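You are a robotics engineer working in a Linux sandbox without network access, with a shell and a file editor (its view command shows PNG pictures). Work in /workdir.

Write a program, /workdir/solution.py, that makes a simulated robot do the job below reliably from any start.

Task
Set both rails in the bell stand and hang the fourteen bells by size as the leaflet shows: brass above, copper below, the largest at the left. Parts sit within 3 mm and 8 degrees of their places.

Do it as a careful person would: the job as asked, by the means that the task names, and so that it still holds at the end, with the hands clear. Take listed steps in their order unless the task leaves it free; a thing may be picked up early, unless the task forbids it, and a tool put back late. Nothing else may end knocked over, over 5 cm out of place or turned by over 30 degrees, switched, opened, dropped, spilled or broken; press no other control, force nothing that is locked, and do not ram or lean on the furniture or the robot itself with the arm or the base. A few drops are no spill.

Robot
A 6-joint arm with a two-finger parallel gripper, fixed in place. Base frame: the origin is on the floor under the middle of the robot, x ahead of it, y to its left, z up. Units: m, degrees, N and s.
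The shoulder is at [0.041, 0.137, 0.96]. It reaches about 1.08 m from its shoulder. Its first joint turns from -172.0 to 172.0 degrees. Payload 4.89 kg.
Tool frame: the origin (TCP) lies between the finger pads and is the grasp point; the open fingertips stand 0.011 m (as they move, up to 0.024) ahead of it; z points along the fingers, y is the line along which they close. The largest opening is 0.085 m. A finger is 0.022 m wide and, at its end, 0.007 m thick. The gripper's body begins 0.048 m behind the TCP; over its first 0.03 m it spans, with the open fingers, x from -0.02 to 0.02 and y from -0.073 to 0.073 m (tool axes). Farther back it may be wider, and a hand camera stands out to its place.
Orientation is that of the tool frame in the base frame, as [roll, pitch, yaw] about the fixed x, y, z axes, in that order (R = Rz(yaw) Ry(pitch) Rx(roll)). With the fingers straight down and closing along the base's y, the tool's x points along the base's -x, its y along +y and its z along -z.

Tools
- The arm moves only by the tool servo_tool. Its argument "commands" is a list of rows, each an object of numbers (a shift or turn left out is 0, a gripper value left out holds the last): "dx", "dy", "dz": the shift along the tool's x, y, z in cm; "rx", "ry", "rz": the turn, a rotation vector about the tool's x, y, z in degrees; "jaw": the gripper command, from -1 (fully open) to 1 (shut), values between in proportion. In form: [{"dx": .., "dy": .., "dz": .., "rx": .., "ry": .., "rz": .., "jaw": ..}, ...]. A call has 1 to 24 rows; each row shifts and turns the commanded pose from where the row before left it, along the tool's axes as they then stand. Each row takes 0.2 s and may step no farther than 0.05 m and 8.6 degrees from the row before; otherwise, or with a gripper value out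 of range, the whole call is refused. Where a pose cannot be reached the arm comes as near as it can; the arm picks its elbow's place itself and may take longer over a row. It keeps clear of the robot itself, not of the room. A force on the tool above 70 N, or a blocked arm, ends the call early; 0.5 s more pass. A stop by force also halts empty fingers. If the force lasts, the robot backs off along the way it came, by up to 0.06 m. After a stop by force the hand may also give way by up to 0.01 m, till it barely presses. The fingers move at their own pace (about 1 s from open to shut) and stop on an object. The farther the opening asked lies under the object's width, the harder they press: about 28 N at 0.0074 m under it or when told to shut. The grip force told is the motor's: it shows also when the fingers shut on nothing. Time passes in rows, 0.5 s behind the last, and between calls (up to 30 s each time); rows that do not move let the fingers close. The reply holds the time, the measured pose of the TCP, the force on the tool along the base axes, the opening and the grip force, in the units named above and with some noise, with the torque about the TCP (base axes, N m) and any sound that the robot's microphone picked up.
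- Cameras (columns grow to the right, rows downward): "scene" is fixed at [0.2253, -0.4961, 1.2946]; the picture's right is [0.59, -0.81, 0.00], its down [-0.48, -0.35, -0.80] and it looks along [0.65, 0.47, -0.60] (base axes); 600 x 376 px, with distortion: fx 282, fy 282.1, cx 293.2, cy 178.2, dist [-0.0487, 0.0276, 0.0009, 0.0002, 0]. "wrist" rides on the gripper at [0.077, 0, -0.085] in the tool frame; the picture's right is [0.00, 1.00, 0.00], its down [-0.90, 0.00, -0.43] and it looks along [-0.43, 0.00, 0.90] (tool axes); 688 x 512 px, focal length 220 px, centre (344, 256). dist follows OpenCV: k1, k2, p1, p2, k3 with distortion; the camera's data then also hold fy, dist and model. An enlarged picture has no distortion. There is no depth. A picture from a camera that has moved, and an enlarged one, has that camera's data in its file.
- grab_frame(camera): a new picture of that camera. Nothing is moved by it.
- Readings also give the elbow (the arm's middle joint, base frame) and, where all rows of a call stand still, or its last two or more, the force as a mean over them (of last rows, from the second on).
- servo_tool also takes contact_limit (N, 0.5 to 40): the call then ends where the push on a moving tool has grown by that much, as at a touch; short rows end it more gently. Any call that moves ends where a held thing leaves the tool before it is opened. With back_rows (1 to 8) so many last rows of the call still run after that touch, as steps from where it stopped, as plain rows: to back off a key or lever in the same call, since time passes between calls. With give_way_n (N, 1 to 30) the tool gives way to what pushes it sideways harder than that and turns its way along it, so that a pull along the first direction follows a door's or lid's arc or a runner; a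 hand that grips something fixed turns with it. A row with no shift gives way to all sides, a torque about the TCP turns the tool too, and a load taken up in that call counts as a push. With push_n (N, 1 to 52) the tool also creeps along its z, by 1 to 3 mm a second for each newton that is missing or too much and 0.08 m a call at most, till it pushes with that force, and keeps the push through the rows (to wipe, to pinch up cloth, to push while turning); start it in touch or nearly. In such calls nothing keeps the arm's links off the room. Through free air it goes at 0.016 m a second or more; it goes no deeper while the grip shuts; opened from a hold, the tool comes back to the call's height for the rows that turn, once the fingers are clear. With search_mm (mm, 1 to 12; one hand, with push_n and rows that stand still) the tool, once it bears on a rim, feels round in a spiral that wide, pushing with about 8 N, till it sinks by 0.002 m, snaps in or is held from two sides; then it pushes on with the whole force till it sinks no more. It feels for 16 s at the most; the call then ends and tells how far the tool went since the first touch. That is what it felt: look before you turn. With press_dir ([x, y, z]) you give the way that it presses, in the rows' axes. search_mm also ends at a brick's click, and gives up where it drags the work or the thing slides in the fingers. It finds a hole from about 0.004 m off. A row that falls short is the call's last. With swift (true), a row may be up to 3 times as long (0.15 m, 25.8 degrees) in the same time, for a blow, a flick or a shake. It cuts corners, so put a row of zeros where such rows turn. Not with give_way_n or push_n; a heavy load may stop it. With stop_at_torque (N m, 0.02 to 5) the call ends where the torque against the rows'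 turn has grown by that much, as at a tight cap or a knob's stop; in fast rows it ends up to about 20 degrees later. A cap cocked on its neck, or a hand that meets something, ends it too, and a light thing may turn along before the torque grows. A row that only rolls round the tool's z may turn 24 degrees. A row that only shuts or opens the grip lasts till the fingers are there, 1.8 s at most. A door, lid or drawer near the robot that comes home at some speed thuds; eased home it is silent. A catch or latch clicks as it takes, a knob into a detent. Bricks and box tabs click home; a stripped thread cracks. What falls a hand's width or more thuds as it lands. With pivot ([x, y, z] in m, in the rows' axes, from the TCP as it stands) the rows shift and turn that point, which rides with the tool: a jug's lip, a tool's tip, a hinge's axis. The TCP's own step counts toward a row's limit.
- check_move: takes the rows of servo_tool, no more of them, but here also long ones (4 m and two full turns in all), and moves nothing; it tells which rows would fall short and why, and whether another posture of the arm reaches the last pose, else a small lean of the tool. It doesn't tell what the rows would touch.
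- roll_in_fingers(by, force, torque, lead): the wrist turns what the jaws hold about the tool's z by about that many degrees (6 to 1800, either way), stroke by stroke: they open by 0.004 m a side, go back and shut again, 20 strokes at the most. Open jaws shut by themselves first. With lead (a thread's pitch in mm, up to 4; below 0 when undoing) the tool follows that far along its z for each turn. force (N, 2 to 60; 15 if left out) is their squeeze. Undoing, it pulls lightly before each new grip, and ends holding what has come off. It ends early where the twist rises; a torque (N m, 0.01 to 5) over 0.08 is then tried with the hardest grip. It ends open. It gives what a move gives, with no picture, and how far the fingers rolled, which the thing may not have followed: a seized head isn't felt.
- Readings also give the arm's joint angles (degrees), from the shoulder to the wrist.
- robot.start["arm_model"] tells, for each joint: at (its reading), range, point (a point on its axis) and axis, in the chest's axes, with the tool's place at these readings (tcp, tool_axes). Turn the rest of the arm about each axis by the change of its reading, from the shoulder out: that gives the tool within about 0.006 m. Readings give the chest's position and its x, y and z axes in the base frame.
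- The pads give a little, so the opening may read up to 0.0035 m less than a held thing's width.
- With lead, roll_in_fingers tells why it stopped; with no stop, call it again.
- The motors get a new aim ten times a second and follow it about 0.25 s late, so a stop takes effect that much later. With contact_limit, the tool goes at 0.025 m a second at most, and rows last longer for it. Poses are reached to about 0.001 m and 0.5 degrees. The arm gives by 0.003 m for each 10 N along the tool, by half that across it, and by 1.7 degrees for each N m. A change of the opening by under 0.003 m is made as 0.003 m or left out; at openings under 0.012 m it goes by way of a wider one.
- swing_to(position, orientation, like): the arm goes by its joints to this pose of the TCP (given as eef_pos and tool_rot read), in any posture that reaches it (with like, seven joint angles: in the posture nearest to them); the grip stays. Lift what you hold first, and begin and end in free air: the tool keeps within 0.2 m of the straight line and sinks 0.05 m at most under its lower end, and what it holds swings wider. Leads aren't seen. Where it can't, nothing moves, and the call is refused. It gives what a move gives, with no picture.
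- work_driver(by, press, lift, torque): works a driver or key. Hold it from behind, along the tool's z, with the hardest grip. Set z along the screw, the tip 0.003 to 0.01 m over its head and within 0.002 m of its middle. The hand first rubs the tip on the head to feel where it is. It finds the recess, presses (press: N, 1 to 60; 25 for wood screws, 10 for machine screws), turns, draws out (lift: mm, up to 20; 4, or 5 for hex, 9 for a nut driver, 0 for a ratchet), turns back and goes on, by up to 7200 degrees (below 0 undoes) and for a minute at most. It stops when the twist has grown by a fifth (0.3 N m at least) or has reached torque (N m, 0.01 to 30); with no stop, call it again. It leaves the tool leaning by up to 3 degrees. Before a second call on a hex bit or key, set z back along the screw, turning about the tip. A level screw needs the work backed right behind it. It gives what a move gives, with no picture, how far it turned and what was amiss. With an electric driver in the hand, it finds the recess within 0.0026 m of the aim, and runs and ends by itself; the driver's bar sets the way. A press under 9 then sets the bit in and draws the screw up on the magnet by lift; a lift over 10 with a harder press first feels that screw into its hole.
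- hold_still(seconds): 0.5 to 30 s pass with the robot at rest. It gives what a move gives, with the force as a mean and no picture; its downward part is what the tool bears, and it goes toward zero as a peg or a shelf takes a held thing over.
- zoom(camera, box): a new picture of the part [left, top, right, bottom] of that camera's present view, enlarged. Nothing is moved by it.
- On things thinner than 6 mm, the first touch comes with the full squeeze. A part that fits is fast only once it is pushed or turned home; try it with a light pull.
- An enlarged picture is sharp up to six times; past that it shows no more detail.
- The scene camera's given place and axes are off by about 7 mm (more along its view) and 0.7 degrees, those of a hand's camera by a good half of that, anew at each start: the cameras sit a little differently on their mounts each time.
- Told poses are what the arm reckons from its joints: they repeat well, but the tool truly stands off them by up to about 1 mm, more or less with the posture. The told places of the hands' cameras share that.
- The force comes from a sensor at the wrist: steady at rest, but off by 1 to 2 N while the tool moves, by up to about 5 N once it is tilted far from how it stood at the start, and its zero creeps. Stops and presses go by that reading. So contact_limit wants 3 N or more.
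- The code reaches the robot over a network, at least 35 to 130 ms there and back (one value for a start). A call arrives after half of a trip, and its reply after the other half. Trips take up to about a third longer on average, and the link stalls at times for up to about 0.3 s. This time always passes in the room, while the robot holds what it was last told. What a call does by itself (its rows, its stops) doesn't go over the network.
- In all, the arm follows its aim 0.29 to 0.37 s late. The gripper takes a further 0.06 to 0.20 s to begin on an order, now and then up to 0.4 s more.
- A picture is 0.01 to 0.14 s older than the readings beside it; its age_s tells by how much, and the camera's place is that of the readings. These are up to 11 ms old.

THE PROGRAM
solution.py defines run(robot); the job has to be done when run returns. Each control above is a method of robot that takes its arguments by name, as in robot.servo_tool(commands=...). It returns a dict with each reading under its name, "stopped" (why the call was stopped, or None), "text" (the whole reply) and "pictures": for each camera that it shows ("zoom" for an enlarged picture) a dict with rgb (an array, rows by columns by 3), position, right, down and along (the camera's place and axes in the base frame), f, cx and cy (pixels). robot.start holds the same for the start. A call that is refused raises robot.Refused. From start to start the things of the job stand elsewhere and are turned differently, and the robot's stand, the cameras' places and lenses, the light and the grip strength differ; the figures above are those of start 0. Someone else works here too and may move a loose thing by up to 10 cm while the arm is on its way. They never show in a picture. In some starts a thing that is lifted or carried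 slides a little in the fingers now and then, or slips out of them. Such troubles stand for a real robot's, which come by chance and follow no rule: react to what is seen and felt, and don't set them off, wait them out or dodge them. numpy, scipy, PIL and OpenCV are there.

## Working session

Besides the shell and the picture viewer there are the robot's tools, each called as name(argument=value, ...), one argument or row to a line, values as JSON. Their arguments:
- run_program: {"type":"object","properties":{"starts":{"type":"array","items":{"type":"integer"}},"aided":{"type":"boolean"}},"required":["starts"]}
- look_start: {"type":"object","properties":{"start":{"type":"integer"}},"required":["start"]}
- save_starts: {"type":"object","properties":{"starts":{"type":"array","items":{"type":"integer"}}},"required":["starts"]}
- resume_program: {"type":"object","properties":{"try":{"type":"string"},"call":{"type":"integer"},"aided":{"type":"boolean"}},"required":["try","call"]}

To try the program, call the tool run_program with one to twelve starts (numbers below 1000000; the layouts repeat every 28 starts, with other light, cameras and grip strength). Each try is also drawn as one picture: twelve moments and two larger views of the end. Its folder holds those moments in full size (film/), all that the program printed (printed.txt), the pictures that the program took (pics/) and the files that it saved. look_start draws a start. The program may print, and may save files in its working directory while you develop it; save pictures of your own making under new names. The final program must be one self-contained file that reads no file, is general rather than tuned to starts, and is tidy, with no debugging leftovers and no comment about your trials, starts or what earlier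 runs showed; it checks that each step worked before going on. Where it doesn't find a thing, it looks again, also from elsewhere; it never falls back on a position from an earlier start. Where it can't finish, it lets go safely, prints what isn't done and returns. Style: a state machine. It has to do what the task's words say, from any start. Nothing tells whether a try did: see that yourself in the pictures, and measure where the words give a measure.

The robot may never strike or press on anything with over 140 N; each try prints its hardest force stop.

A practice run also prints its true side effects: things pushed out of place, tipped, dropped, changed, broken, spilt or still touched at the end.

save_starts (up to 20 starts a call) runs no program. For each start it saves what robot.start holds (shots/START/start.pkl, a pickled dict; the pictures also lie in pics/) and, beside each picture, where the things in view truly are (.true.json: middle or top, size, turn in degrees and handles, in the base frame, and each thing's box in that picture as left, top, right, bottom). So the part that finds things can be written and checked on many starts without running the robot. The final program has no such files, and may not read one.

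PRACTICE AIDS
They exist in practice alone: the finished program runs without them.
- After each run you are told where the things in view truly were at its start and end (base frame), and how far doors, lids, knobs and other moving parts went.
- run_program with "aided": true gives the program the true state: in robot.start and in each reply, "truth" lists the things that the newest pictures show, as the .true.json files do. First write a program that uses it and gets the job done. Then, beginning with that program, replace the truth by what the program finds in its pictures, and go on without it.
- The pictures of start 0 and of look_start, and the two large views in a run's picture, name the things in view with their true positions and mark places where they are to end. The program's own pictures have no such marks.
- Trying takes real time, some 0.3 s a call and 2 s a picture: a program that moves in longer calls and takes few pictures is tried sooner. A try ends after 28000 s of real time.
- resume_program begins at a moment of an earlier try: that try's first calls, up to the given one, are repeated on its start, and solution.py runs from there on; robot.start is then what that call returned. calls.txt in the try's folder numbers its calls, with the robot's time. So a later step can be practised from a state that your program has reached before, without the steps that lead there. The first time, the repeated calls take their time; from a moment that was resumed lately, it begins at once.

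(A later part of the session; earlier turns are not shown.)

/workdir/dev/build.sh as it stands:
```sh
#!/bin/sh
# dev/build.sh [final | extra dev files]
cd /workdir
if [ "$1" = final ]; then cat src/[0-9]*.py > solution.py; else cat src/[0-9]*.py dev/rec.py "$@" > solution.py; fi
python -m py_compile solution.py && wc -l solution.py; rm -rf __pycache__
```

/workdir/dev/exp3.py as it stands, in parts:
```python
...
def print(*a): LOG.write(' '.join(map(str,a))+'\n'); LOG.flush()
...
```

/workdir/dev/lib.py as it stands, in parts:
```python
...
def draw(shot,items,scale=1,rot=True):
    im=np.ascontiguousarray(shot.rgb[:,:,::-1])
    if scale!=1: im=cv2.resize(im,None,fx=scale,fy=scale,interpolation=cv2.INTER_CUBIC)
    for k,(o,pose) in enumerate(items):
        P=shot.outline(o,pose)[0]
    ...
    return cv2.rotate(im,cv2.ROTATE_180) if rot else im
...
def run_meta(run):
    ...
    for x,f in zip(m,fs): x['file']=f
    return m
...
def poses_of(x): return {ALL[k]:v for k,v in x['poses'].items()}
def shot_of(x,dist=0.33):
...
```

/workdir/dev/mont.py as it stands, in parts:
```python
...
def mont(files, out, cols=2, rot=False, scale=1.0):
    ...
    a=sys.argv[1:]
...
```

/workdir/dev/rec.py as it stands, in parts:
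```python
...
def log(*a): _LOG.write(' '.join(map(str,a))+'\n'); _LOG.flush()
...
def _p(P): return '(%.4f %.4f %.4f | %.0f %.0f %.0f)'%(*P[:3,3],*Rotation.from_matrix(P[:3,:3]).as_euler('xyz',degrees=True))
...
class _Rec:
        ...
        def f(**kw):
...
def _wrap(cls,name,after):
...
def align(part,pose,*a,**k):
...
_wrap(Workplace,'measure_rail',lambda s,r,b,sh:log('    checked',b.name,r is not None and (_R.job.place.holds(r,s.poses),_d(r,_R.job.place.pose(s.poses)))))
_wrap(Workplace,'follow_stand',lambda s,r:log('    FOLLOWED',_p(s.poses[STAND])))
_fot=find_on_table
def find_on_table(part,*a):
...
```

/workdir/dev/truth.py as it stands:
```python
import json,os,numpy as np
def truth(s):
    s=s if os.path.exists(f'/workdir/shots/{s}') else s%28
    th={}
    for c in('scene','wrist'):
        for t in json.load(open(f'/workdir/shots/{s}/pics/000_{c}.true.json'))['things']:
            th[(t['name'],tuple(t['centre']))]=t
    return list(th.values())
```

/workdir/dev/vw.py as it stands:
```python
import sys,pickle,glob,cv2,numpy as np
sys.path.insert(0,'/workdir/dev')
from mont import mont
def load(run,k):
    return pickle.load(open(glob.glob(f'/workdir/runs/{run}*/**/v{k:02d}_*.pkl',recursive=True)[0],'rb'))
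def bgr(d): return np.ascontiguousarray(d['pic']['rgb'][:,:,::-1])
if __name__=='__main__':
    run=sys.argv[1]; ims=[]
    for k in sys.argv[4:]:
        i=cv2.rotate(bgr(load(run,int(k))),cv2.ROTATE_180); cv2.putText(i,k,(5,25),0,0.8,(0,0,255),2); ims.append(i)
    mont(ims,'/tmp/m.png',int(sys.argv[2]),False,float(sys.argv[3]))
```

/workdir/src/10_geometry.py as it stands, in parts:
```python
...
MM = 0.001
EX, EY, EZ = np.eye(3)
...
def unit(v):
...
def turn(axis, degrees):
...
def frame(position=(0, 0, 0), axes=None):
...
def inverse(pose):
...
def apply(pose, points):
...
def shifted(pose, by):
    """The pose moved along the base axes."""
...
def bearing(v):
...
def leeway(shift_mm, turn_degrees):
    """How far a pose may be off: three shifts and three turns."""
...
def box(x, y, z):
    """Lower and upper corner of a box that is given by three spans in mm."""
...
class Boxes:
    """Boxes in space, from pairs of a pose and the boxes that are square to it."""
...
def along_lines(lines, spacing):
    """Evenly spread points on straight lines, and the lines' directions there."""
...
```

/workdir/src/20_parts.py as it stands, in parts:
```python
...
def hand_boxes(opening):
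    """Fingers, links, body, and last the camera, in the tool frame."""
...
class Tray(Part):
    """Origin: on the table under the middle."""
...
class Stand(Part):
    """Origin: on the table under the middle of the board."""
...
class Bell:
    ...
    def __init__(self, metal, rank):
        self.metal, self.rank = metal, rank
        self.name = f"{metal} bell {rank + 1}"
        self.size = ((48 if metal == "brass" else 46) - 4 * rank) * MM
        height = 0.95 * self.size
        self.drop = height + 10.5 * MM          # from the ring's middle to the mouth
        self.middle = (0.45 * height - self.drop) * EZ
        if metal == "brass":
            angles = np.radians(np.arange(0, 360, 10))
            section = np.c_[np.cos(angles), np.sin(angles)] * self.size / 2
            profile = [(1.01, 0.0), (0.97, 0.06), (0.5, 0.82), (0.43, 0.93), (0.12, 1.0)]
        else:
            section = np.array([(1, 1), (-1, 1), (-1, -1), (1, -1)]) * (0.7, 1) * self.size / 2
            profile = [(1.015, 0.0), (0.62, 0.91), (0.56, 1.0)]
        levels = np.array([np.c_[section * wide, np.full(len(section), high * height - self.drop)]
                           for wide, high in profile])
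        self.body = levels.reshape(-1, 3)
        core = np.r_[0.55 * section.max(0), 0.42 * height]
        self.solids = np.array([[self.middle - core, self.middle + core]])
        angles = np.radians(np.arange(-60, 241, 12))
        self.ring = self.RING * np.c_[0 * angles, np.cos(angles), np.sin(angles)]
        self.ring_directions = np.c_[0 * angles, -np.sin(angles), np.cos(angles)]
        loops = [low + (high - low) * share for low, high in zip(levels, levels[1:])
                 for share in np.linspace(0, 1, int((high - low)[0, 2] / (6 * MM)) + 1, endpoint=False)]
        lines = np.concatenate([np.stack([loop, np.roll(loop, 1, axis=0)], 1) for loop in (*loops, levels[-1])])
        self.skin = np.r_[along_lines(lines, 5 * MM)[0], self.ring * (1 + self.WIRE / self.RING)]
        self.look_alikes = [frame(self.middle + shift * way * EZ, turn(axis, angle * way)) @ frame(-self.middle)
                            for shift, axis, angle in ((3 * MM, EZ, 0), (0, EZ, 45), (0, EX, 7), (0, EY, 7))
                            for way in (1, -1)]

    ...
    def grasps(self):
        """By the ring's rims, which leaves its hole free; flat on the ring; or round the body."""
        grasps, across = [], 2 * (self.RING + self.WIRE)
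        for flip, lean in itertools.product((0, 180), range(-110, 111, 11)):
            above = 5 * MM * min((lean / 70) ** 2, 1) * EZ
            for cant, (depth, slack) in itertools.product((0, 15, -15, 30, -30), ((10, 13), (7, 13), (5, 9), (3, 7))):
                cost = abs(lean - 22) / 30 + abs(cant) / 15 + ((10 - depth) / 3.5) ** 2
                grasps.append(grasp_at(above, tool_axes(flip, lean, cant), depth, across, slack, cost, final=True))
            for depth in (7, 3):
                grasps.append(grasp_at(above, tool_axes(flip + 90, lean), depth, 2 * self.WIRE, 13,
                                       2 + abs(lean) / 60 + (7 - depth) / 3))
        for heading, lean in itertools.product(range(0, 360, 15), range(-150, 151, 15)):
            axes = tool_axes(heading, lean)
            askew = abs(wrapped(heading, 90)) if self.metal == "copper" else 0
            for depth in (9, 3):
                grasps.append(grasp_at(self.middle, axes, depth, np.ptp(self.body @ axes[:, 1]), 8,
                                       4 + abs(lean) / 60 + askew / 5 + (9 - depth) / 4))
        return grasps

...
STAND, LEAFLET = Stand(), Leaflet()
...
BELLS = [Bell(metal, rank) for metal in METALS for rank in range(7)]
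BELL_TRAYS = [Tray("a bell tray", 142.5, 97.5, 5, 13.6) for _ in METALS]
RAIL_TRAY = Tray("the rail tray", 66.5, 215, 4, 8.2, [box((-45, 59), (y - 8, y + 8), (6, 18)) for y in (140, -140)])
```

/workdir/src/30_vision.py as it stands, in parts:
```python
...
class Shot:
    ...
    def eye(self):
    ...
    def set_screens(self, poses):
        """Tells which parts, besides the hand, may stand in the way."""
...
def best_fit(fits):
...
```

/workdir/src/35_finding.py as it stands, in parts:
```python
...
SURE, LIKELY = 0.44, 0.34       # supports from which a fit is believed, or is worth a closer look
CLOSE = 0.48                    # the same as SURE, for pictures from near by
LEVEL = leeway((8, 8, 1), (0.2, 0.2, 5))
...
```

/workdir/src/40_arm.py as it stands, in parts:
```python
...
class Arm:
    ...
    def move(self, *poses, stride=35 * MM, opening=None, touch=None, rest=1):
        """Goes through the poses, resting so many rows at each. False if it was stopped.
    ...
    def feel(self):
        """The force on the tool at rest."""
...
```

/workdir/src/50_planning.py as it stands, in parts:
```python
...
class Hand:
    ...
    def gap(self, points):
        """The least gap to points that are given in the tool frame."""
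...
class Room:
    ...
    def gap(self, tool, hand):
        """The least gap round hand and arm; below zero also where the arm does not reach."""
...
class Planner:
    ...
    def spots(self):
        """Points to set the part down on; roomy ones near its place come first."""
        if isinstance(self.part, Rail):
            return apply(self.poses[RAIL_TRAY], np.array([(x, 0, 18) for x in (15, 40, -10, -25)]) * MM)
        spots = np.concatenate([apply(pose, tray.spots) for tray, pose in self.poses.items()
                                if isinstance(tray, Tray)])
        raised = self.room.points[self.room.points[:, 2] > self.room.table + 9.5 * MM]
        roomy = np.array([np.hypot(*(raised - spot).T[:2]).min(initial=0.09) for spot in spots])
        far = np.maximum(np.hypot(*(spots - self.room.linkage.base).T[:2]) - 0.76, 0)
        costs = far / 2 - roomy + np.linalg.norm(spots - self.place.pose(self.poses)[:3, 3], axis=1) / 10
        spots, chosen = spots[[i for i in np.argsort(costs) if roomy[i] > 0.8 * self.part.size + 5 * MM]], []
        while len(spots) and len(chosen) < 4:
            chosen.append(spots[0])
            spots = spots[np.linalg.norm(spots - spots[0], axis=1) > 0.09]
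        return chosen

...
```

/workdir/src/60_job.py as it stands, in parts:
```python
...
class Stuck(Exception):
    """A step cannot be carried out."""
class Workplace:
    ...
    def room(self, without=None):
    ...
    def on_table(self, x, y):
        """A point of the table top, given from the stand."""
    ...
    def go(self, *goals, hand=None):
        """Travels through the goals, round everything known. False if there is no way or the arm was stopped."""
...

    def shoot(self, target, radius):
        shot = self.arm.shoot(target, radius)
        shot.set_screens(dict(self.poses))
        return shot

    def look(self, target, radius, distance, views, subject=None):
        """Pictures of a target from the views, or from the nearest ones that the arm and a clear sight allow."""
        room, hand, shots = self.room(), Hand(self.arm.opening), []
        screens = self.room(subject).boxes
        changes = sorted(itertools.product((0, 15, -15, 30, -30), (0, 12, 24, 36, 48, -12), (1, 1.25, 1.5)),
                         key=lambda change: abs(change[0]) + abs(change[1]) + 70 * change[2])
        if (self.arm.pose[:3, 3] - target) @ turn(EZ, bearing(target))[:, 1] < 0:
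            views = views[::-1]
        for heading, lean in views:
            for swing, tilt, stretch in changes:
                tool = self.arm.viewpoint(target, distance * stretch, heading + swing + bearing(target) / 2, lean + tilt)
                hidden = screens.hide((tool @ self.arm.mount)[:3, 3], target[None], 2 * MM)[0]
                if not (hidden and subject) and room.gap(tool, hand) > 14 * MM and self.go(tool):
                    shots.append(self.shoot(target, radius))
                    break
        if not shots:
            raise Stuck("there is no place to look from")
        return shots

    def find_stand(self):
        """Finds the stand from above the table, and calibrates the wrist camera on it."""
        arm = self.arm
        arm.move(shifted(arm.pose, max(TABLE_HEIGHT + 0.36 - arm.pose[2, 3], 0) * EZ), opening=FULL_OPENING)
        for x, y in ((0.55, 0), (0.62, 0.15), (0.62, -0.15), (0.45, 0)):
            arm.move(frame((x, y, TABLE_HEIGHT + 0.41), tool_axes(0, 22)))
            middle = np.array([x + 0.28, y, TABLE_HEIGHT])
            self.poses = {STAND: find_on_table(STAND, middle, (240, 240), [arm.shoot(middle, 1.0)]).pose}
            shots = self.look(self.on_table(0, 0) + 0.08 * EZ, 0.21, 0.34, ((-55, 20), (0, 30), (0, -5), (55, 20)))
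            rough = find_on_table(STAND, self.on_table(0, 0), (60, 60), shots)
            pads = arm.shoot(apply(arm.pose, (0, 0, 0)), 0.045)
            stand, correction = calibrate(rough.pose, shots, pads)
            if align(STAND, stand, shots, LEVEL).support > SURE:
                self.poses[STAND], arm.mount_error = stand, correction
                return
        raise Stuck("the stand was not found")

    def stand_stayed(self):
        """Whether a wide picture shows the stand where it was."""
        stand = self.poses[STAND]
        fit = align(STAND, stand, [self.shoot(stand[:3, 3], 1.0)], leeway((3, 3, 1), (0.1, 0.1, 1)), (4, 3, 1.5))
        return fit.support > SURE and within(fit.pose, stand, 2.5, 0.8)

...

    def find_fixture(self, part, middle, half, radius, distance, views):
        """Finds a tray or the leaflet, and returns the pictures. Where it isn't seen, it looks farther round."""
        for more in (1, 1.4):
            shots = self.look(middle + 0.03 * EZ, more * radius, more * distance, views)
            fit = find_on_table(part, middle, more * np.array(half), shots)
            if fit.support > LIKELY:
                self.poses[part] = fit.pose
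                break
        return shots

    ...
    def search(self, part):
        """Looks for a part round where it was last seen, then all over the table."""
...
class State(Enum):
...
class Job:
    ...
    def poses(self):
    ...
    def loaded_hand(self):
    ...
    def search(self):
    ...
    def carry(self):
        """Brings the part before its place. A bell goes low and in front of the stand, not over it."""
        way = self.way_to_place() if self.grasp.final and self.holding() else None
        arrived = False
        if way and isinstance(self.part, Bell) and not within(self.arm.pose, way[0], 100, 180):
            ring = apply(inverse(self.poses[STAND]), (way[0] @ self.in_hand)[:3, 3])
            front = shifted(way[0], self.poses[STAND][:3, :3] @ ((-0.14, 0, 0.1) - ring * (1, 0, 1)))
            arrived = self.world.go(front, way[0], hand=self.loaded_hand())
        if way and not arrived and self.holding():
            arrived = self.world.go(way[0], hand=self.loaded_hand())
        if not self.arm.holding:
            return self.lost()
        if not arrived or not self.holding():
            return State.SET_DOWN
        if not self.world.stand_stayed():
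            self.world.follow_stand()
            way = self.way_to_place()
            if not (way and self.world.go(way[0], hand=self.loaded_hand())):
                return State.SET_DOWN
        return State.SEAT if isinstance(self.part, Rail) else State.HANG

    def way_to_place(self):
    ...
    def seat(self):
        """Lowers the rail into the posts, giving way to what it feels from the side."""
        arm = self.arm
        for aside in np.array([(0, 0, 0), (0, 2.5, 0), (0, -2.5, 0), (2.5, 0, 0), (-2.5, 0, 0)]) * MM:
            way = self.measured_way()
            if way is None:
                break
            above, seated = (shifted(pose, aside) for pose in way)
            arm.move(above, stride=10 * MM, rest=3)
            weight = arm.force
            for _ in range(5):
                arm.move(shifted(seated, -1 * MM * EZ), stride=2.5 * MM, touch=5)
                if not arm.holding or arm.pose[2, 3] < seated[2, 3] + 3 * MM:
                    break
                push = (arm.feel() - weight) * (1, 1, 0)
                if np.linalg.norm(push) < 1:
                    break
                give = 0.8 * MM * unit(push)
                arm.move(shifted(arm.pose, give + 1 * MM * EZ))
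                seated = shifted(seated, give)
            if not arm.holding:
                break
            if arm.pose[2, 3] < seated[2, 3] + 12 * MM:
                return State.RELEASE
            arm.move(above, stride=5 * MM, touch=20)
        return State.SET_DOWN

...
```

```bash
cd /workdir; cat > dev/brief.py <<'EOF'
# brief log: only the unusual lines
import sys,re,glob
for r in sys.argv[1:]:
  for d in sorted(glob.glob(f'/workdir/runs/{r}*')):
    L=open(d+'/log.txt').read().splitlines(); print('==',d.split('/')[-1]); sup={}
    for i,l in enumerate(L):
        w=l.split()
        m=re.search(r'sup (\d\.\d+)',l)
        if m: sup.setdefault(w[0] if w[0]!='polish' else w[1],[]).append(float(m[1]))
        odd=(w[0] in('SEARCH','SET_DOWN','END','FOLLOWED','searched','no','[call','CLEAR') or 'Error' in l or 'File' in l
             or (w[0]=='checked' and 'True' not in l) or (w[0]=='grasp' and (float(w[2])>0.8 or w[-1]!='CARRY')) or (w[0]=='on_table' and float(re.search(r' (\d\.\d\d) ',l)[1])<0.42))
        if odd: print(' '.join(w)[:150].replace('stopped in ','').replace('the force on the tool changed','TOUCH').replace('the held thing left the tool; ','LEFT'))
    print('   sup min/med:',' '.join('%s %.2f/%.2f'%(k,min(v),sorted(v)[len(v)//2]) for k,v in sup.items() if k in('confirm','measure_bell','stand_stayed','measure_rail','find_stand')))
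EOF
python dev/brief.py 011; grep on_table runs/011*/log.txt | cut -c22-120
```

```text
== 011_start18
on_table the rail tray 0.34 (0.6811 -0.0672 0.7402 | -0 0 1)
[call 45 t 88.8 row 12: TOUCH [0.8685, -0.0283, 0.8683] [-0.5, -0.1, -1.1] 0.016 ]
[call 50 t 95.8 row 9: TOUCH [0.8689, -0.0266, 0.8754] [0.6, 0.2, -1.3] 0.016 ]
[call 55 t 103.9 row 15: TOUCH [0.8681, -0.0305, 0.8634] [0.0, 1.1, 0.6] 0.016 ]
grasp cost 1.0 final True w 16.0/15.8 (-0.0000 0.0256 -0.0066 | 0 20 90) CARRY
SEARCH brass bell 7 call 195 t 352.3 real 432 cpu 34
searched brass bell 7 (0.5946 0.3575 0.7510 | 92 0 -90)
grasp cost 4.4 final False w 3.6/3.4 (-0.0000 -0.0027 0.0032 | 0 66 90) CARRY
SET_DOWN brass bell 7 call 213 t 392.9 real 483 cpu 48
[call 218 t 402.8 row 10: TOUCH [0.7073, -0.0737, 0.7941] [1.0, 5.7, -0.5] 0.0036 ]
grasp cost 0.0 final True w 24.0/21.2 (0.0037 0.0000 -0.0088 | 0 -22 0) CHOOSE
SEARCH copper bell 3 call 288 t 526.8 real 642 cpu 53
searched copper bell 3 (0.7685 -0.3562 0.7930 | 0 0 5)
END [] calls 401 real 851 cpu 60
   sup min/med: find_stand 0.70/0.70 confirm 0.62/0.69 stand_stayed 0.47/0.69 measure_rail 0.66/0.71 measure_bell 0.60/0.69
== 011_start25
on_table the rail tray 0.34 (0.7442 0.0528 0.7407 | -0 -0 -2)
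[call 51 t 102.4 row 10: TOUCH [0.9199, 0.068, 0.8728] [-1.3, 0.5, -2.1] 0.016 ]
grasp cost 3.0 final True w 58.9/58.6 (-0.0226 0.0280 -0.0142 | 0 -20 0) CARRY
[call 73 t 140.8 row 11: TOUCH [0.9571, 0.0701, 0.9543] [1.9, 1.2, -2.3] 0.0589 ]
grasp cost 4.8 final False w 34.6/40.2 (-0.0016 -0.0061 -0.0378 | 0 -45 -105) CARRY
SET_DOWN brass bell 3 call 127 t 235.9 real 295 cpu 34
[call 133 t 249.3 row 10: TOUCH [0.777, 0.0352, 0.784] [-2.0, -3.3, 4.4] 0.0288 ]
[call 245 t 457.0 row 6: TOUCH [0.8869, 0.2074, 0.8406] [-0.2, 1.4, 1.5] 0.0208 ]
[call 263 t 488.9 row 6: TOUCH [0.887, 0.1521, 0.8407] [0.7, 2.1, 0.9] 0.0208 ]
grasp cost 0.0 final True w 25.0/21.2 (0.0037 0.0000 -0.0088 | 0 -22 0) CHOOSE
SEARCH copper bell 3 call 276 t 510.3 real 632 cpu 42
searched copper bell 3 (0.7934 -0.2683 0.7918 | 0 1 46)
grasp cost 0.0 final True w 25.0/21.2 (-0.0037 0.0000 -0.0088 | 0 -22 180) CHOOSE
SEARCH copper bell 3 call 288 t 529.3 real 653 cpu 43
searched copper bell 3 (0.7929 -0.2682 0.7921 | 0 0 46)
grasp cost 1.1 final True w 20.8/21.2 (0.0082 0.0000 -0.0026 | 0 -55 0) CARRY
FOLLOWED (0.9327 0.0413 0.7398 | -0 0 0)
END [] calls 407 real 878 cpu 52
   sup min/med: find_stand 0.69/0.69 confirm 0.59/0.71 stand_stayed 0.63/0.69 measure_rail 0.67/0.70 measure_bell 0.59/0.68
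txt:    on_table the stand 0.63 (0.8943 -0.0513 0.7399 | 0 -0 5)
txt:    on_table the stand 0.46 (0.8923 -0.0538 0.7409 | 0 -0 5)
txt:    on_table the leaflet 0.81 (1.0199 0.3223 0.7409 | -0 0 -2)
txt:    on_table a bell tray 0.71 (0.7808 -0.4182 0.7403 | 0 -0 4)
txt:    on_table a bell tray 0.70 (0.7865 0.2908 0.7405 | 0 -0 -3)
txt:    on_table the rail tray 0.34 (0.6811 -0.0672 0.7402 | -0 0 1)
txt:    on_table the stand 0.65 (0.9360 0.0425 0.7394 | -0 0 1)
txt:    on_table the stand 0.57 (0.9356 0.0424 0.7404 | -0 0 0)
txt:    on_table the leaflet 0.77 (1.0833 0.4200 0.7387 | 0 0 0)
txt:    on_table a bell tray 0.69 (0.8337 -0.3146 0.7398 | -0 0 6)
txt:    on_table a bell tray 0.67 (0.8314 0.3900 0.7394 | -0 -0 0)
txt:    on_table the rail tray 0.34 (0.7442 0.0528 0.7407 | -0 -0 -2)
txt:    on_table the rail tray 0.44 (0.7485 0.0526 0.7404 | -0 -0 -2)
txt:    on_table the stand 0.55 (0.9327 0.0413 0.7388 | -0 0 0)
```

```bash
cd /workdir; grep -A22 "^PICK a rail" runs/011_start18/log.txt | head -24 | cut -c1-150; echo; grep "stand_stayed\|found the stand" runs/011_start25/log.txt | cut -c1-100;  grep -A9 "^CARRY a rail" runs/011_start25/log.txt | grep -v "^[A-Z]" | cut -c1-150
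```

```text
PICK a rail call 34 t 64.7 real 92 cpu 29
    confirm 37 a rail sup 0.67 [-0.6 -0.0 -0.0 | -0.0 -0.0 -0.0] ERR [0.7 1.4 0.2] yaw -0 tilt 0/0
    grasp cost 0.0 final True w 16.0/15.8 (0.0000 0.0280 -0.0070 | 0 0 90) CARRY
CARRY a rail call 40 t 81.4 real 106 cpu 29
    stand_stayed 42 the stand sup 0.73 [-0.3 -0.1 0.3 | 0.0 0.0 0.0] 
SEAT a rail call 42 t 84.0 real 110 cpu 29
    in_hand 43 a rail sup 0.71 [0.2 -0.2 -1.5 | 0.3 -0.1 0.0] ERR [ 0.7  1.3 -1.3] yaw 0 tilt 1/0
   [call 45 t 88.8 stopped in row 12: the force on the tool changed  [0.8685, -0.0283, 0.8683] [-0.5, -0.1, -1.1] 0.016 ]
    in_hand 48 a rail sup 0.65 [0.1 0.1 -0.0 | 0.6 -0.7 0.1] ERR [ 0.4  1.8 -2.2] yaw 1 tilt 1/1
   [call 50 t 95.8 stopped in row 9: the force on the tool changed   [0.8689, -0.0266, 0.8754] [0.6, 0.2, -1.3] 0.016 ]
    in_hand 53 a rail sup 0.68 [0.1 -0.2 -0.9 | 1.2 -0.1 -0.1] ERR [ 0.6  1.7 -1.6] yaw -0 tilt 1/1
   [call 55 t 103.9 stopped in row 15: the force on the tool changed  [0.8681, -0.0305, 0.8634] [0.0, 1.1, 0.6] 0.016 ]
RELEASE a rail call 56 t 105.0 real 143 cpu 29
CHECK a rail call 58 t 108.4 real 146 cpu 29
    polish measure_rail 64 a rail sup 0.71 (0.8710 -0.0572 0.8366 | 0 -2 4) ERR [0.5 1.5 0.1] yaw 0 tilt 2/0
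    measure_rail 64 the stand sup 0.68 [-0.1 0.0 -0.1 | -0.0 0.1 -0.0] 
    checked a rail (True, '[0.1 -0.6 0.3 | 0.1 -1.4 -0.0]')
PICK a rail call 64 t 117.5 real 156 cpu 30
    confirm 67 a rail sup 0.69 [-0.6 -0.2 0.1 | -0.2 -0.0 -0.0] ERR [0.7 1.4 0.3] yaw -0 tilt 0/0
    grasp cost 1.0 final True w 16.0/15.8 (-0.0000 0.0256 -0.0066 | 0 20 90) CARRY
CARRY a rail call 70 t 129.0 real 168 cpu 30
    stand_stayed 72 the stand sup 0.47 [0.2 0.3 0.0 | -0.0 -0.0 -0.0] 
SEAT a rail call 72 t 132.8 real 174 cpu 30
    in_hand 73 a rail sup 0.63 [0.0 0.0 -1.0 | -0.8 -0.5 -0.1] ERR [ 0.8  1.  -1.1] yaw 0 tilt 1/0

    found the stand (0.9338 0.0403 0.7398 | -0 0 0) 
    stand_stayed 48 the stand sup 0.67 [0.9 -0.0 0.5 | 0.0 -0.0 0.1] 
    stand_stayed 70 the stand sup 0.68 [-0.0 -0.2 0.2 | 0.1 0.0 0.0] 
    stand_stayed 93 the stand sup 0.63 [0.3 0.1 0.8 | -0.0 -0.0 0.0] 
    stand_stayed 111 the stand sup 0.69 [0.0 0.3 0.5 | 0.0 -0.0 0.0] 
    stand_stayed 149 the stand sup 0.68 [-0.4 0.5 0.1 | 0.1 -0.0 0.1] 
    stand_stayed 167 the stand sup 0.71 [-0.6 0.4 0.1 | 0.1 -0.0 0.0] 
    stand_stayed 185 the stand sup 0.70 [-1.0 0.3 -0.2 | 0.1 0.0 0.1] 
    stand_stayed 204 the stand sup 0.71 [-1.5 0.3 -0.2 | 0.0 -0.0 0.1] 
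    stand_stayed 222 the stand sup 0.65 [-1.8 0.1 -0.3 | 0.0 -0.0 0.1] 
    stand_stayed 241 the stand sup 0.71 [0.6 1.1 0.1 | 0.0 0.0 -0.0] 
    stand_stayed 259 the stand sup 0.73 [-0.1 1.2 -0.2 | 0.0 -0.0 0.0] 
    stand_stayed 301 the stand sup 0.66 [-0.7 0.2 0.2 | -0.0 -0.0 0.0] 
    stand_stayed 319 the stand sup 0.64 [-0.7 1.4 -0.2 | 0.0 0.0 -0.0] 
    stand_stayed 337 the stand sup 0.66 [-1.4 1.4 -0.3 | 0.0 0.0 -0.0] 
    stand_stayed 355 the stand sup 0.75 [-2.0 1.4 -0.6 | 0.0 0.0 -0.0] 
    stand_stayed 380 the stand sup 0.73 [-1.1 0.2 -0.6 | -0.0 0.0 -0.0] 
    stand_stayed 48 the stand sup 0.67 [0.9 -0.0 0.5 | 0.0 -0.0 0.1] 
    in_hand 49 a rail sup 0.68 [0.5 -0.0 -0.9 | -0.4 1.1 0.3] ERR [-0.9  1.2 -0.5] yaw 0 tilt 2/1
   [call 51 t 102.4 stopped in row 10: the force on the tool changed  [0.9199, 0.068, 0.8728] [-1.3, 0.5, -2.1] 0.016 ]
    polish measure_rail 62 a rail sup 0.70 (0.9193 0.0403 0.8359 | -0 -1 0) ERR [-0.2  0.1 -0.4] yaw 0 tilt 1/0
    measure_rail 62 the stand sup 0.68 [-0.1 0.3 0.0 | 0.1 0.0 0.0] 
    checked a rail (True, '[0.2 -0.8 0.2 | 0.1 -1.1 0.1]')
--
    stand_stayed 70 the stand sup 0.68 [-0.0 -0.2 0.2 | 0.1 0.0 0.0] 
    in_hand 71 a rail sup 0.66 [-0.5 -0.1 0.1 | -0.0 -1.2 0.1] ERR [ 0.5  1.6 -0.8] yaw 0 tilt 1/1
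   [call 73 t 140.8 stopped in row 11: the force on the tool changed  [0.9571, 0.0701, 0.9543] [1.9, 1.2, -2.3] 0.0589 ]
    polish measure_rail 84 a rail sup 0.74 (0.9837 0.0413 0.9358 | -0 -2 0) ERR [-0.8  1.2 -0.7] yaw 0 tilt 2/0
    measure_rail 84 the stand sup 0.67 [-0.7 -0.4 0.1 | -0.0 -0.0 0.0] 
    checked a rail (True, '[0.1 -0.2 0.0 | 0.1 -1.7 0.0]')
```

```bash
cd /workdir; cat > dev/t22.py <<'EOF'
exec(open('/workdir/dev/lib.py').read())
groups=[]
for r in ('010_start0','011_start18','011_start25'):
    m=run_meta(r); xs=[x for x in m if x['tag']=='SURVEY'][-3:] if r!='011_start25' else [x for x in m if x['tag']=='SURVEY'][-6:-3]
    P=poses_of([x for x in m if x['tag']=='PICK'][0]); sh=[shot_of(x) for x in xs]
    for s in sh: s.set_screens(P)
    groups.append((sh,P[RAIL_TRAY]))
def mkt(p): return Tray('t',p[0],p[1],p[2],p[3],[box((p[4],p[5]),(y-p[7],y+p[7]),(6,18)) for y in (p[6],-p[6])])
def score(p): t=mkt(p); return np.mean([align(t,P,sh,LEVEL,(4,3,1.5)).support for sh,P in groups])
for q in ([66.5,215,4,8.2,-45,59,140,8],[65,213,5,8,-50,50,140,8],[64,212,5,13.6,-50,50,140,8]):
    p=np.array(q,float); best=score(p); print(best)
    for st in (2,1,1,0.5):
        for i in range(len(p)):
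            for d in (st,-st):
                while True:
                    q=p.copy(); q[i]+=d; s=score(q)
                    if s>best: p,best=q,s
                    else: break
    print(p,best)
t=mkt(p); sh,P=groups[1]; f=align(t,P,sh,LEVEL)
mont([draw(s,[(t,f.pose)]) for s in sh[:2]],'/tmp/v.png',2)
EOF
time python dev/t22.py
```

```text
0.0
[ 65.  217.    5.   10.2 -43.   59.  142.    4. ] 0.7546528832327946
0.3142064650346378
[ 63.  217.    5.   10.5 -34.   50.  142.    4. ] 0.6808722407795501
0.5938427998273442
[ 65.  214.5   5.   10.1 -38.5  53.  139.    6. ] 0.7410837997797762
real	0m17.499s
user	0m15.602s
sys	0m0.375s
```

View /tmp/v.png

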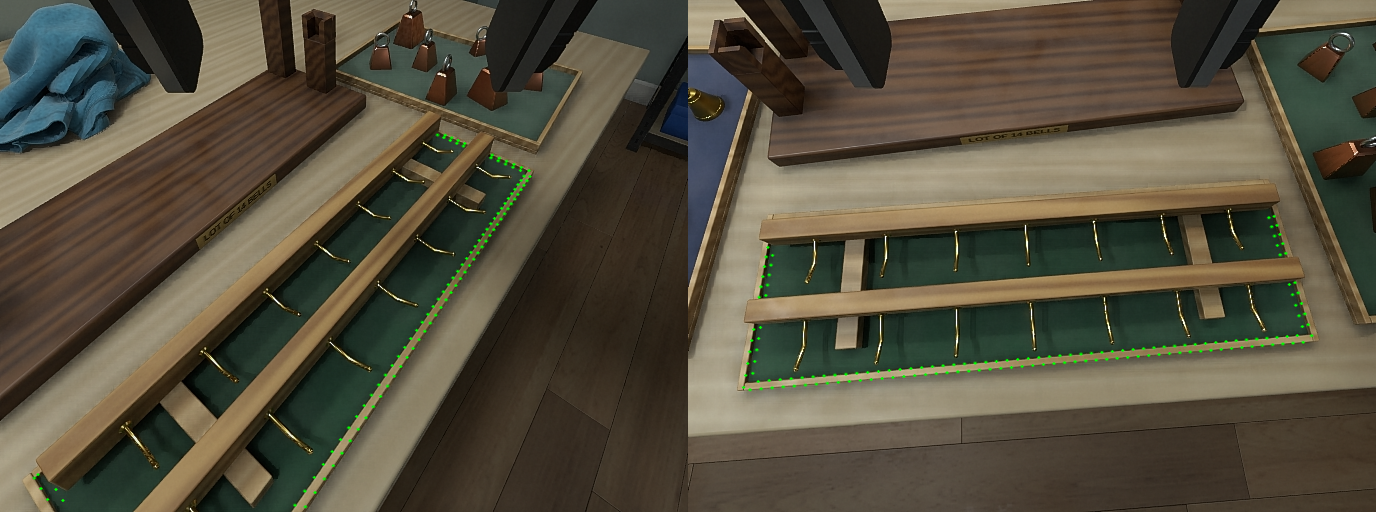

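```bash
cd /workdir; sed -i 's/for s in sh: s.set_screens(P)/for s in sh: s.set_screens({k:v for k,v in P.items() if k is not RAIL_TRAY})/' dev/t22.py; python dev/t22.py
```

```text
0.5256191620486431
[ 65.  215.    5.   10.2 -43.   61.  140.    8. ] 0.772492692165376
0.6840831334794268
[ 65.  216.    5.    8.5 -43.   45.  140.    8. ] 0.7620590235724441
0.6050565949500343
[ 65.5 214.5   5.   11.6 -50.   50.  140.5   8. ] 0.7282309692894925
```

```bash
cd /workdir; cat > dev/ed.py <<'EOF'
class Ed:
    def __init__(s,f): s.f='/workdir/'+f; s.t=open(s.f).read()
    def __enter__(s): return s
    def __exit__(s,e,*a):
        if e is None: open(s.f,'w').write(s.t)
    def sub(s,a,b):
        assert s.t.count(a)==1,(s.t.count(a),a); s.t=s.t.replace(a,b)
    def span(s,a,b,new):
        assert s.t.count(a)==1,(s.t.count(a),a); i=s.t.index(a); j=s.t.index(b,i+1) if b else len(s.t); s.t=s.t[:i]+new+s.t[j:]
EOF
PYTHONPATH=dev python - <<'EOF'
from ed import Ed
with Ed('src/20_parts.py') as e:
    e.sub('Tray("the rail tray", 66.5, 215, 4, 8.2, [box((-45, 59),','Tray("the rail tray", 65, 215, 5, 10, [box((-44, 60),')
    e.sub('''        self.skin = np.r_[along_lines(lines, 5 * MM)[0], self.ring * (1 + self.WIRE / self.RING)]
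''','''        self.skin = np.r_[along_lines(lines, 5 * MM)[0], self.ring * (1 + self.WIRE / self.RING)]
        self.shoulders = along_lines(lines[lines[:, 0, 2] > -25 * MM], 2 * MM)[0]
''')
    e.sub('''        for heading, lean in itertools.product(range(0, 360, 15), range(-150, 151, 15)):''',
'''        fingers = Boxes((np.eye(4), hand_boxes(across - 2.5 * MM)))
        grasps = [grasp for grasp in grasps
                  if not grasp.final or fingers.gap(apply(inverse(grasp.pose), self.shoulders)).min() > 0.3 * MM]
        for heading, lean in itertools.product(range(0, 360, 15), range(-150, 151, 15)):''')
with Ed('src/50_planning.py') as e:
    e.sub("self.room.table + 9.5 * MM","self.room.table + 11.5 * MM")
with Ed('src/60_job.py') as e:
    e.sub('''            shots = self.look(self.on_table(0, 0) + 0.08 * EZ, 0.21, 0.34, ((-55, 20), (0, 30), (0, -5), (55, 20)))
''','''            shots = []
            for side, views in ((0.2, ((-50, 20), (10, 25))), (0, ((-20, -5), (20, 35))), (-0.2, ((-10, 25), (50, 20)))):
                shots += self.look(self.on_table(0, side) + 0.09 * EZ, 0.17 if side else 0.21, 0.34, views)
''')
    e.span('    def stand_stayed(self):','    def find_fixture','''    def track_stand(self, held):
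        """Measures the stand from where the hand is. If it has gone from its place, backs away and finds it anew."""
        stand = self.poses[STAND]
        shots = [self.shoot(stand[:3, 3], 1.0, held)]
        fit = align(STAND, stand, shots, leeway((3, 3, 1), (0.01, 0.01, 1)), (4, 3, 1.5))
        stayed = fit.support > CLOSE + 0.04
        if not stayed:
            for _ in range(3):
                self.arm.move(shifted(self.arm.pose, (-0.04, 0, 0.05)))
                shots.append(self.arm.shoot(stand[:3, 3], 1.0))
            rough = find_on_table(STAND, stand[:3, 3], (130, 130), shots[1:]).pose
            fit = best_fit(align(STAND, pose, shots[1:], leeway((5, 5, 0.3), (0.01, 0.01, 2)))
                           for pose in (stand, frame(rough[:3, 3], turn(EZ, bearing(rough[:3, 0])))))
        if fit.support < SURE:
            raise Stuck("the stand is not to be seen")
        for part, pose in self.poses.items():
            if (abs(apply(inverse(stand), pose[:3, 3])) < Stand.BOARD[1])[:2].all():
                self.poses[part] = fit.pose @ inverse(stand) @ pose
        return stayed

''')
    e.span('    def shoot(self, target, radius):','    def look(','''    def shoot(self, target, radius, held=()):
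        """A picture that knows what may hide what; held pairs a part with its pose in the hand."""
        shot = self.arm.shoot(target, radius)
        shot.set_screens({**self.poses, **{part: shot.tool @ in_hand for part, in_hand in held}})
        return shot

''')
    e.span('        if not self.world.stand_stayed():','        return State.SEAT if','''        if not self.world.track_stand([(self.part, self.in_hand)]):
            way = self.way_to_place()
            if not (way and self.world.go(way[0], hand=self.loaded_hand())):
                return State.SET_DOWN
''')
    e.span('            for _ in range(5):\n                arm.move(shifted(seated','            if not arm.holding:\n                break\n            if arm.pose[2, 3] < seated[2, 3] + 12','''            for _ in range(5):
                arm.move(shifted(arm.pose, (seated[2, 3] - 1 * MM - arm.pose[2, 3]) * EZ), stride=2.5 * MM, touch=5)
                if not arm.holding or arm.pose[2, 3] < seated[2, 3] + 3 * MM:
                    break
                push = (arm.feel() - weight) * (1, 1, 0)
                if np.linalg.norm(push) > 0.8:
                    arm.move(shifted(arm.pose, 0.6 * MM * unit(push) + 1 * MM * EZ))
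''')
with Ed('dev/rec.py') as e:
    e.sub("'stand_stayed'","'track_stand'")
    e.sub("""_wrap(Workplace,'follow_stand',lambda s,r:log('    FOLLOWED',_p(s.poses[STAND])))""","""_wrap(Workplace,'track_stand',lambda s,r,*a:r or log('    FOLLOWED',_p(s.poses[STAND])))""")
with Ed('dev/brief.py') as e: e.sub("'stand_stayed'","'track_stand'")
EOF
dev/build.sh; python - <<'EOF'
exec(open('/workdir/dev/lib.py').read())
for b in BELLS:
    g=sorted(b.grasps,key=lambda g:g.cost); print(b.name,len(g),[round(x.cost,2) for x in g[:10:2]])
EOF
```

```text
1820 solution.py
brass bell 1 1700 [0.0, 0.37, 0.37, 0.73, 0.73]
brass bell 2 1686 [0.0, 0.37, 0.37, 0.73, 0.73]
brass bell 3 1682 [0.0, 0.37, 0.37, 0.73, 0.73]
brass bell 4 1726 [0.0, 0.37, 0.37, 0.73, 0.73]
brass bell 5 1740 [0.0, 0.37, 0.37, 0.73, 0.73]
brass bell 6 1772 [0.0, 0.37, 0.37, 0.73, 0.73]
brass bell 7 1808 [0.0, 0.37, 0.37, 0.73, 0.73]
copper bell 1 1338 [0.73, 0.73, 1.1, 1.1, 1.47]
copper bell 2 1356 [0.73, 0.73, 1.1, 1.1, 1.47]
copper bell 3 1372 [0.73, 0.73, 1.1, 1.1, 1.47]
copper bell 4 1418 [0.73, 0.73, 1.1, 1.1, 1.1]
copper bell 5 1464 [0.0, 0.37, 0.37, 0.73, 0.73]
copper bell 6 1498 [0.0, 0.37, 0.37, 0.73, 0.73]
copper bell 7 1550 [0.0, 0.37, 0.37, 0.73, 0.73]
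```

run_program(
  starts=[6,21,23,1],
  aided=true,
)

```text
start 6: the program ran to its end; ended at 1283 s after 648 calls; force stops 0; side effects: none; picture: runs/012_start6/film.png
truly, at the start (base frame, m): bell stand middle [0.885, 0.04, 0.845], turned -90.0 degrees; hook rail middle [0.636, 0.007, 0.76], turned -94.0 degrees; hook rail middle [0.727, 0.04, 0.769], turned -90.0 degrees; brass cone bell middle [0.789, 0.463, 0.779], turned 164.0 degrees; brass cone bell middle [0.705, 0.37, 0.778], turned -42.0 degrees; brass cone bell middle [0.962, 0.422, 0.77], turned -169.0 degrees; brass cone bell middle [0.775, 0.332, 0.774], turned -90.0 degrees; brass cone bell middle [0.83, 0.392, 0.772], turned -90.0 degrees; brass cone bell middle [0.885, 0.337, 0.77], turned -90.0 degrees; brass cone bell middle [0.666, 0.446, 0.768], turned -180.0 degrees; copper cow bell middle [0.885, -0.367, 0.779], turned -90.0 degrees; copper cow bell middle [0.675, -0.281, 0.777], turned 149.0 degrees; copper cow bell middle [0.751, -0.267, 0.775], turned -40.0 degrees; copper cow bell middle [0.83, -0.312, 0.773], turned -90.0 degrees; copper cow bell middle [0.908, -0.283, 0.771], turned -10.0 degrees; copper cow bell middle [0.666, -0.35, 0.769], turned 44.0 degrees
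truly, at the end (base frame, m): bell stand middle [0.885, 0.04, 0.845], turned -90.0 degrees; hook rail middle [0.852, 0.04, 0.836], turned -90.0 degrees; hook rail middle [0.917, 0.04, 0.936], turned -90.0 degrees; brass cone bell middle [0.909, 0.208, 0.902], turned 91.0 degrees; brass cone bell middle [0.798, 0.13, 0.753], turned -166.0 degrees; brass cone bell middle [0.909, 0.096, 0.906], turned 89.0 degrees; brass cone bell middle [0.91, 0.04, 0.908], turned -90.0 degrees; brass cone bell middle [0.91, -0.016, 0.91], turned -90.0 degrees; brass cone bell middle [0.909, -0.072, 0.912], turned -93.0 degrees; brass cone bell middle [0.909, -0.128, 0.913], turned 92.0 degrees; copper cow bell middle [0.844, 0.208, 0.803], turned -91.0 degrees; copper cow bell middle [0.846, 0.152, 0.805], turned 90.0 degrees; copper cow bell middle [0.845, 0.096, 0.807], turned -90.0 degrees; copper cow bell middle [0.844, 0.041, 0.809], turned -89.0 degrees; copper cow bell middle [0.845, -0.016, 0.811], turned -90.0 degrees; copper cow bell middle [0.844, -0.072, 0.812], turned 90.0 degrees
PICK: there is no way to grasp brass bell 2
PICK: there is no way to grasp brass bell 2
SEARCH: there is no place to look from
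PICK: there is no way to grasp brass bell 2
PICK: there is no way to grasp brass bell 2
PICK: there is no way to grasp brass bell 2
PICK: there is no way to grasp brass bell 2
PICK: there is no way to grasp brass bell 2
Not done: brass bell 2

start 21: the program ran to its end; ended at 670 s after 359 calls; force stops 0; side effects: none; picture: runs/012_start21/film.png
truly, at the start (base frame, m): bell stand middle [0.785, -0.06, 0.845], turned -90.0 degrees; hook rail middle [0.525, -0.08, 0.759], turned -95.0 degrees; hook rail middle [0.627, -0.052, 0.769], turned -95.0 degrees; brass cone bell middle [0.669, 0.364, 0.779], turned 87.0 degrees; brass cone bell middle [0.599, 0.245, 0.778], turned 40.0 degrees; brass cone bell middle [0.781, 0.366, 0.776], turned -168.0 degrees; brass cone bell middle [0.671, 0.27, 0.774], turned -32.0 degrees; brass cone bell middle [0.73, 0.293, 0.772], turned -91.0 degrees; brass cone bell middle [0.75, 0.231, 0.77], turned 173.0 degrees; brass cone bell middle [0.581, 0.321, 0.768], turned -118.0 degrees; copper cow bell middle [0.78, -0.471, 0.779], turned -92.0 degrees; copper cow bell middle [0.588, -0.365, 0.777], turned -92.0 degrees; copper cow bell middle [0.649, -0.376, 0.775], turned 126.0 degrees; copper cow bell middle [0.721, -0.436, 0.773], turned 8.0 degrees; copper cow bell middle [0.806, -0.382, 0.771], turned -90.0 degrees; copper cow bell middle [0.585, -0.455, 0.769], turned -92.0 degrees
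truly, at the end (base frame, m): bell stand middle [0.785, -0.06, 0.845], turned -90.0 degrees; hook rail middle [0.752, -0.061, 0.836], turned -90.0 degrees; hook rail middle [0.817, -0.06, 0.936], turned -90.0 degrees; brass cone bell middle [0.811, 0.108, 0.902], turned 90.0 degrees; brass cone bell middle [0.81, 0.052, 0.904], turned -90.0 degrees; brass cone bell middle [0.811, -0.004, 0.906], turned 89.0 degrees; brass cone bell middle [0.811, -0.06, 0.908], turned -92.0 degrees; brass cone bell middle [0.811, -0.116, 0.91], turned -90.0 degrees; brass cone bell middle [0.811, -0.172, 0.912], turned 90.0 degrees; brass cone bell middle [0.811, -0.228, 0.914], turned 90.0 degrees; copper cow bell middle [0.746, 0.107, 0.803], turned -90.0 degrees; copper cow bell middle [0.745, 0.051, 0.805], turned -88.0 degrees; copper cow bell middle [0.745, -0.005, 0.807], turned 90.0 degrees; copper cow bell middle [0.745, -0.061, 0.809], turned -89.0 degrees; copper cow bell middle [0.745, -0.117, 0.811], turned -90.0 degrees; copper cow bell middle [0.745, -0.173, 0.812], turned -90.0 degrees
Both rails are set and all fourteen bells hang.

start 23: the program ran to its end; ended at 677 s after 370 calls; force stops 0; side effects: none; picture: runs/012_start23/film.png
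truly, at the start (base frame, m): bell stand middle [0.885, 0.083, 0.845], turned -89.0 degrees; hook rail middle [0.657, 0.094, 0.769], turned -89.0 degrees; hook rail middle [0.74, 0.04, 0.767], turned -85.0 degrees; brass cone bell middle [0.739, 0.507, 0.779], turned 98.0 degrees; brass cone bell middle [0.69, 0.397, 0.778], turned -90.0 degrees; brass cone bell middle [0.973, 0.499, 0.77], turned -116.0 degrees; brass cone bell middle [0.746, 0.391, 0.774], turned 6.0 degrees; brass cone bell middle [0.83, 0.442, 0.772], turned -90.0 degrees; brass cone bell middle [0.885, 0.387, 0.77], turned -90.0 degrees; brass cone bell middle [0.669, 0.521, 0.768], turned -129.0 degrees; copper cow bell middle [0.885, -0.317, 0.779], turned -90.0 degrees; copper cow bell middle [0.69, -0.217, 0.777], turned -90.0 degrees; copper cow bell middle [0.8, -0.209, 0.775], turned -22.0 degrees; copper cow bell middle [0.83, -0.262, 0.773], turned -90.0 degrees; copper cow bell middle [0.885, -0.207, 0.771], turned -90.0 degrees; copper cow bell middle [0.709, -0.282, 0.769], turned 154.0 degrees
truly, at the end (base frame, m): bell stand middle [0.886, 0.083, 0.845], turned -89.0 degrees; hook rail middle [0.918, 0.083, 0.936], turned -89.0 degrees; hook rail middle [0.853, 0.083, 0.836], turned -89.0 degrees; brass cone bell middle [0.909, 0.251, 0.902], turned 93.0 degrees; brass cone bell middle [0.91, 0.195, 0.904], turned -90.0 degrees; brass cone bell middle [0.91, 0.139, 0.906], turned 91.0 degrees; brass cone bell middle [0.912, 0.083, 0.908], turned -90.0 degrees; brass cone bell middle [0.912, 0.027, 0.91], turned -89.0 degrees; brass cone bell middle [0.913, -0.029, 0.912], turned -89.0 degrees; brass cone bell middle [0.913, -0.085, 0.914], turned 91.0 degrees; copper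 cow bell middle [0.844, 0.25, 0.803], turned -89.0 degrees; copper cow bell middle [0.844, 0.195, 0.805], turned -88.0 degrees; copper cow bell middle [0.845, 0.139, 0.807], turned -88.0 degrees; copper cow bell middle [0.845, 0.083, 0.809], turned -88.0 degrees; copper cow bell middle [0.847, 0.027, 0.811], turned -90.0 degrees; copper cow bell middle [0.848, -0.029, 0.813], turned 91.0 degrees
Both rails are set and all fourteen bells hang.

start 1: the program ran to its end; ended at 432 s after 222 calls; force stops 0; side effects: none; picture: runs/012_start1/film.png
truly, at the start (base frame, m): bell stand middle [0.799, -0.024, 0.845], turned -91.0 degrees; hook rail middle [0.557, -0.011, 0.769], turned -93.0 degrees; hook rail middle [0.617, -0.014, 0.769], turned -93.0 degrees; brass cone bell middle [0.711, 0.426, 0.779], turned 46.0 degrees; brass cone bell middle [0.599, 0.313, 0.778], turned -89.0 degrees; brass cone bell middle [0.791, 0.417, 0.776], turned -89.0 degrees; brass cone bell middle [0.674, 0.327, 0.774], turned 7.0 degrees; brass cone bell middle [0.738, 0.361, 0.772], turned -89.0 degrees; brass cone bell middle [0.762, 0.282, 0.77], turned -135.0 degrees; brass cone bell middle [0.58, 0.424, 0.768], turned -126.0 degrees; copper cow bell middle [0.76, -0.421, 0.779], turned 149.0 degrees; copper cow bell middle [0.607, -0.3, 0.777], turned 92.0 degrees; copper cow bell middle [0.669, -0.285, 0.775], turned 12.0 degrees; copper cow bell middle [0.73, -0.362, 0.773], turned -90.0 degrees; copper cow bell middle [0.785, -0.346, 0.771], turned 113.0 degrees; copper cow bell middle [0.573, -0.421, 0.769], turned -123.0 degrees
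truly, at the end (base frame, m): bell stand middle [0.799, -0.024, 0.845], turned -91.0 degrees; hook rail middle [0.832, -0.024, 0.936], turned -91.0 degrees; hook rail middle [0.767, -0.024, 0.836], turned -91.0 degrees; brass cone bell middle [0.827, 0.144, 0.902], turned -90.0 degrees; brass cone bell middle [0.826, 0.088, 0.904], turned -91.0 degrees; brass cone bell middle [0.825, 0.032, 0.906], turned -92.0 degrees; brass cone bell middle [0.825, -0.024, 0.908], turned -92.0 degrees; brass cone bell middle [0.825, -0.08, 0.91], turned -91.0 degrees; brass cone bell middle [0.823, -0.136, 0.912], turned 89.0 degrees; brass cone bell middle [0.624, -0.081, 0.753], turned 134.0 degrees; copper cow bell middle [0.76, -0.421, 0.779], turned 149.0 degrees; copper cow bell middle [0.607, -0.3, 0.777], turned 92.0 degrees; copper cow bell middle [0.669, -0.285, 0.775], turned 12.0 degrees; copper cow bell middle [0.73, -0.362, 0.773], turned -90.0 degrees; copper cow bell middle [0.785, -0.346, 0.771], turned 113.0 degrees; copper cow bell middle [0.573, -0.421, 0.769], turned -123.0 degrees
SET_DOWN: there is no place to set brass bell 7 down
Not done: brass bell 7, copper bell 1, copper bell 2, copper bell 3, copper bell 4, copper bell 5, copper bell 6, copper bell 7
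```

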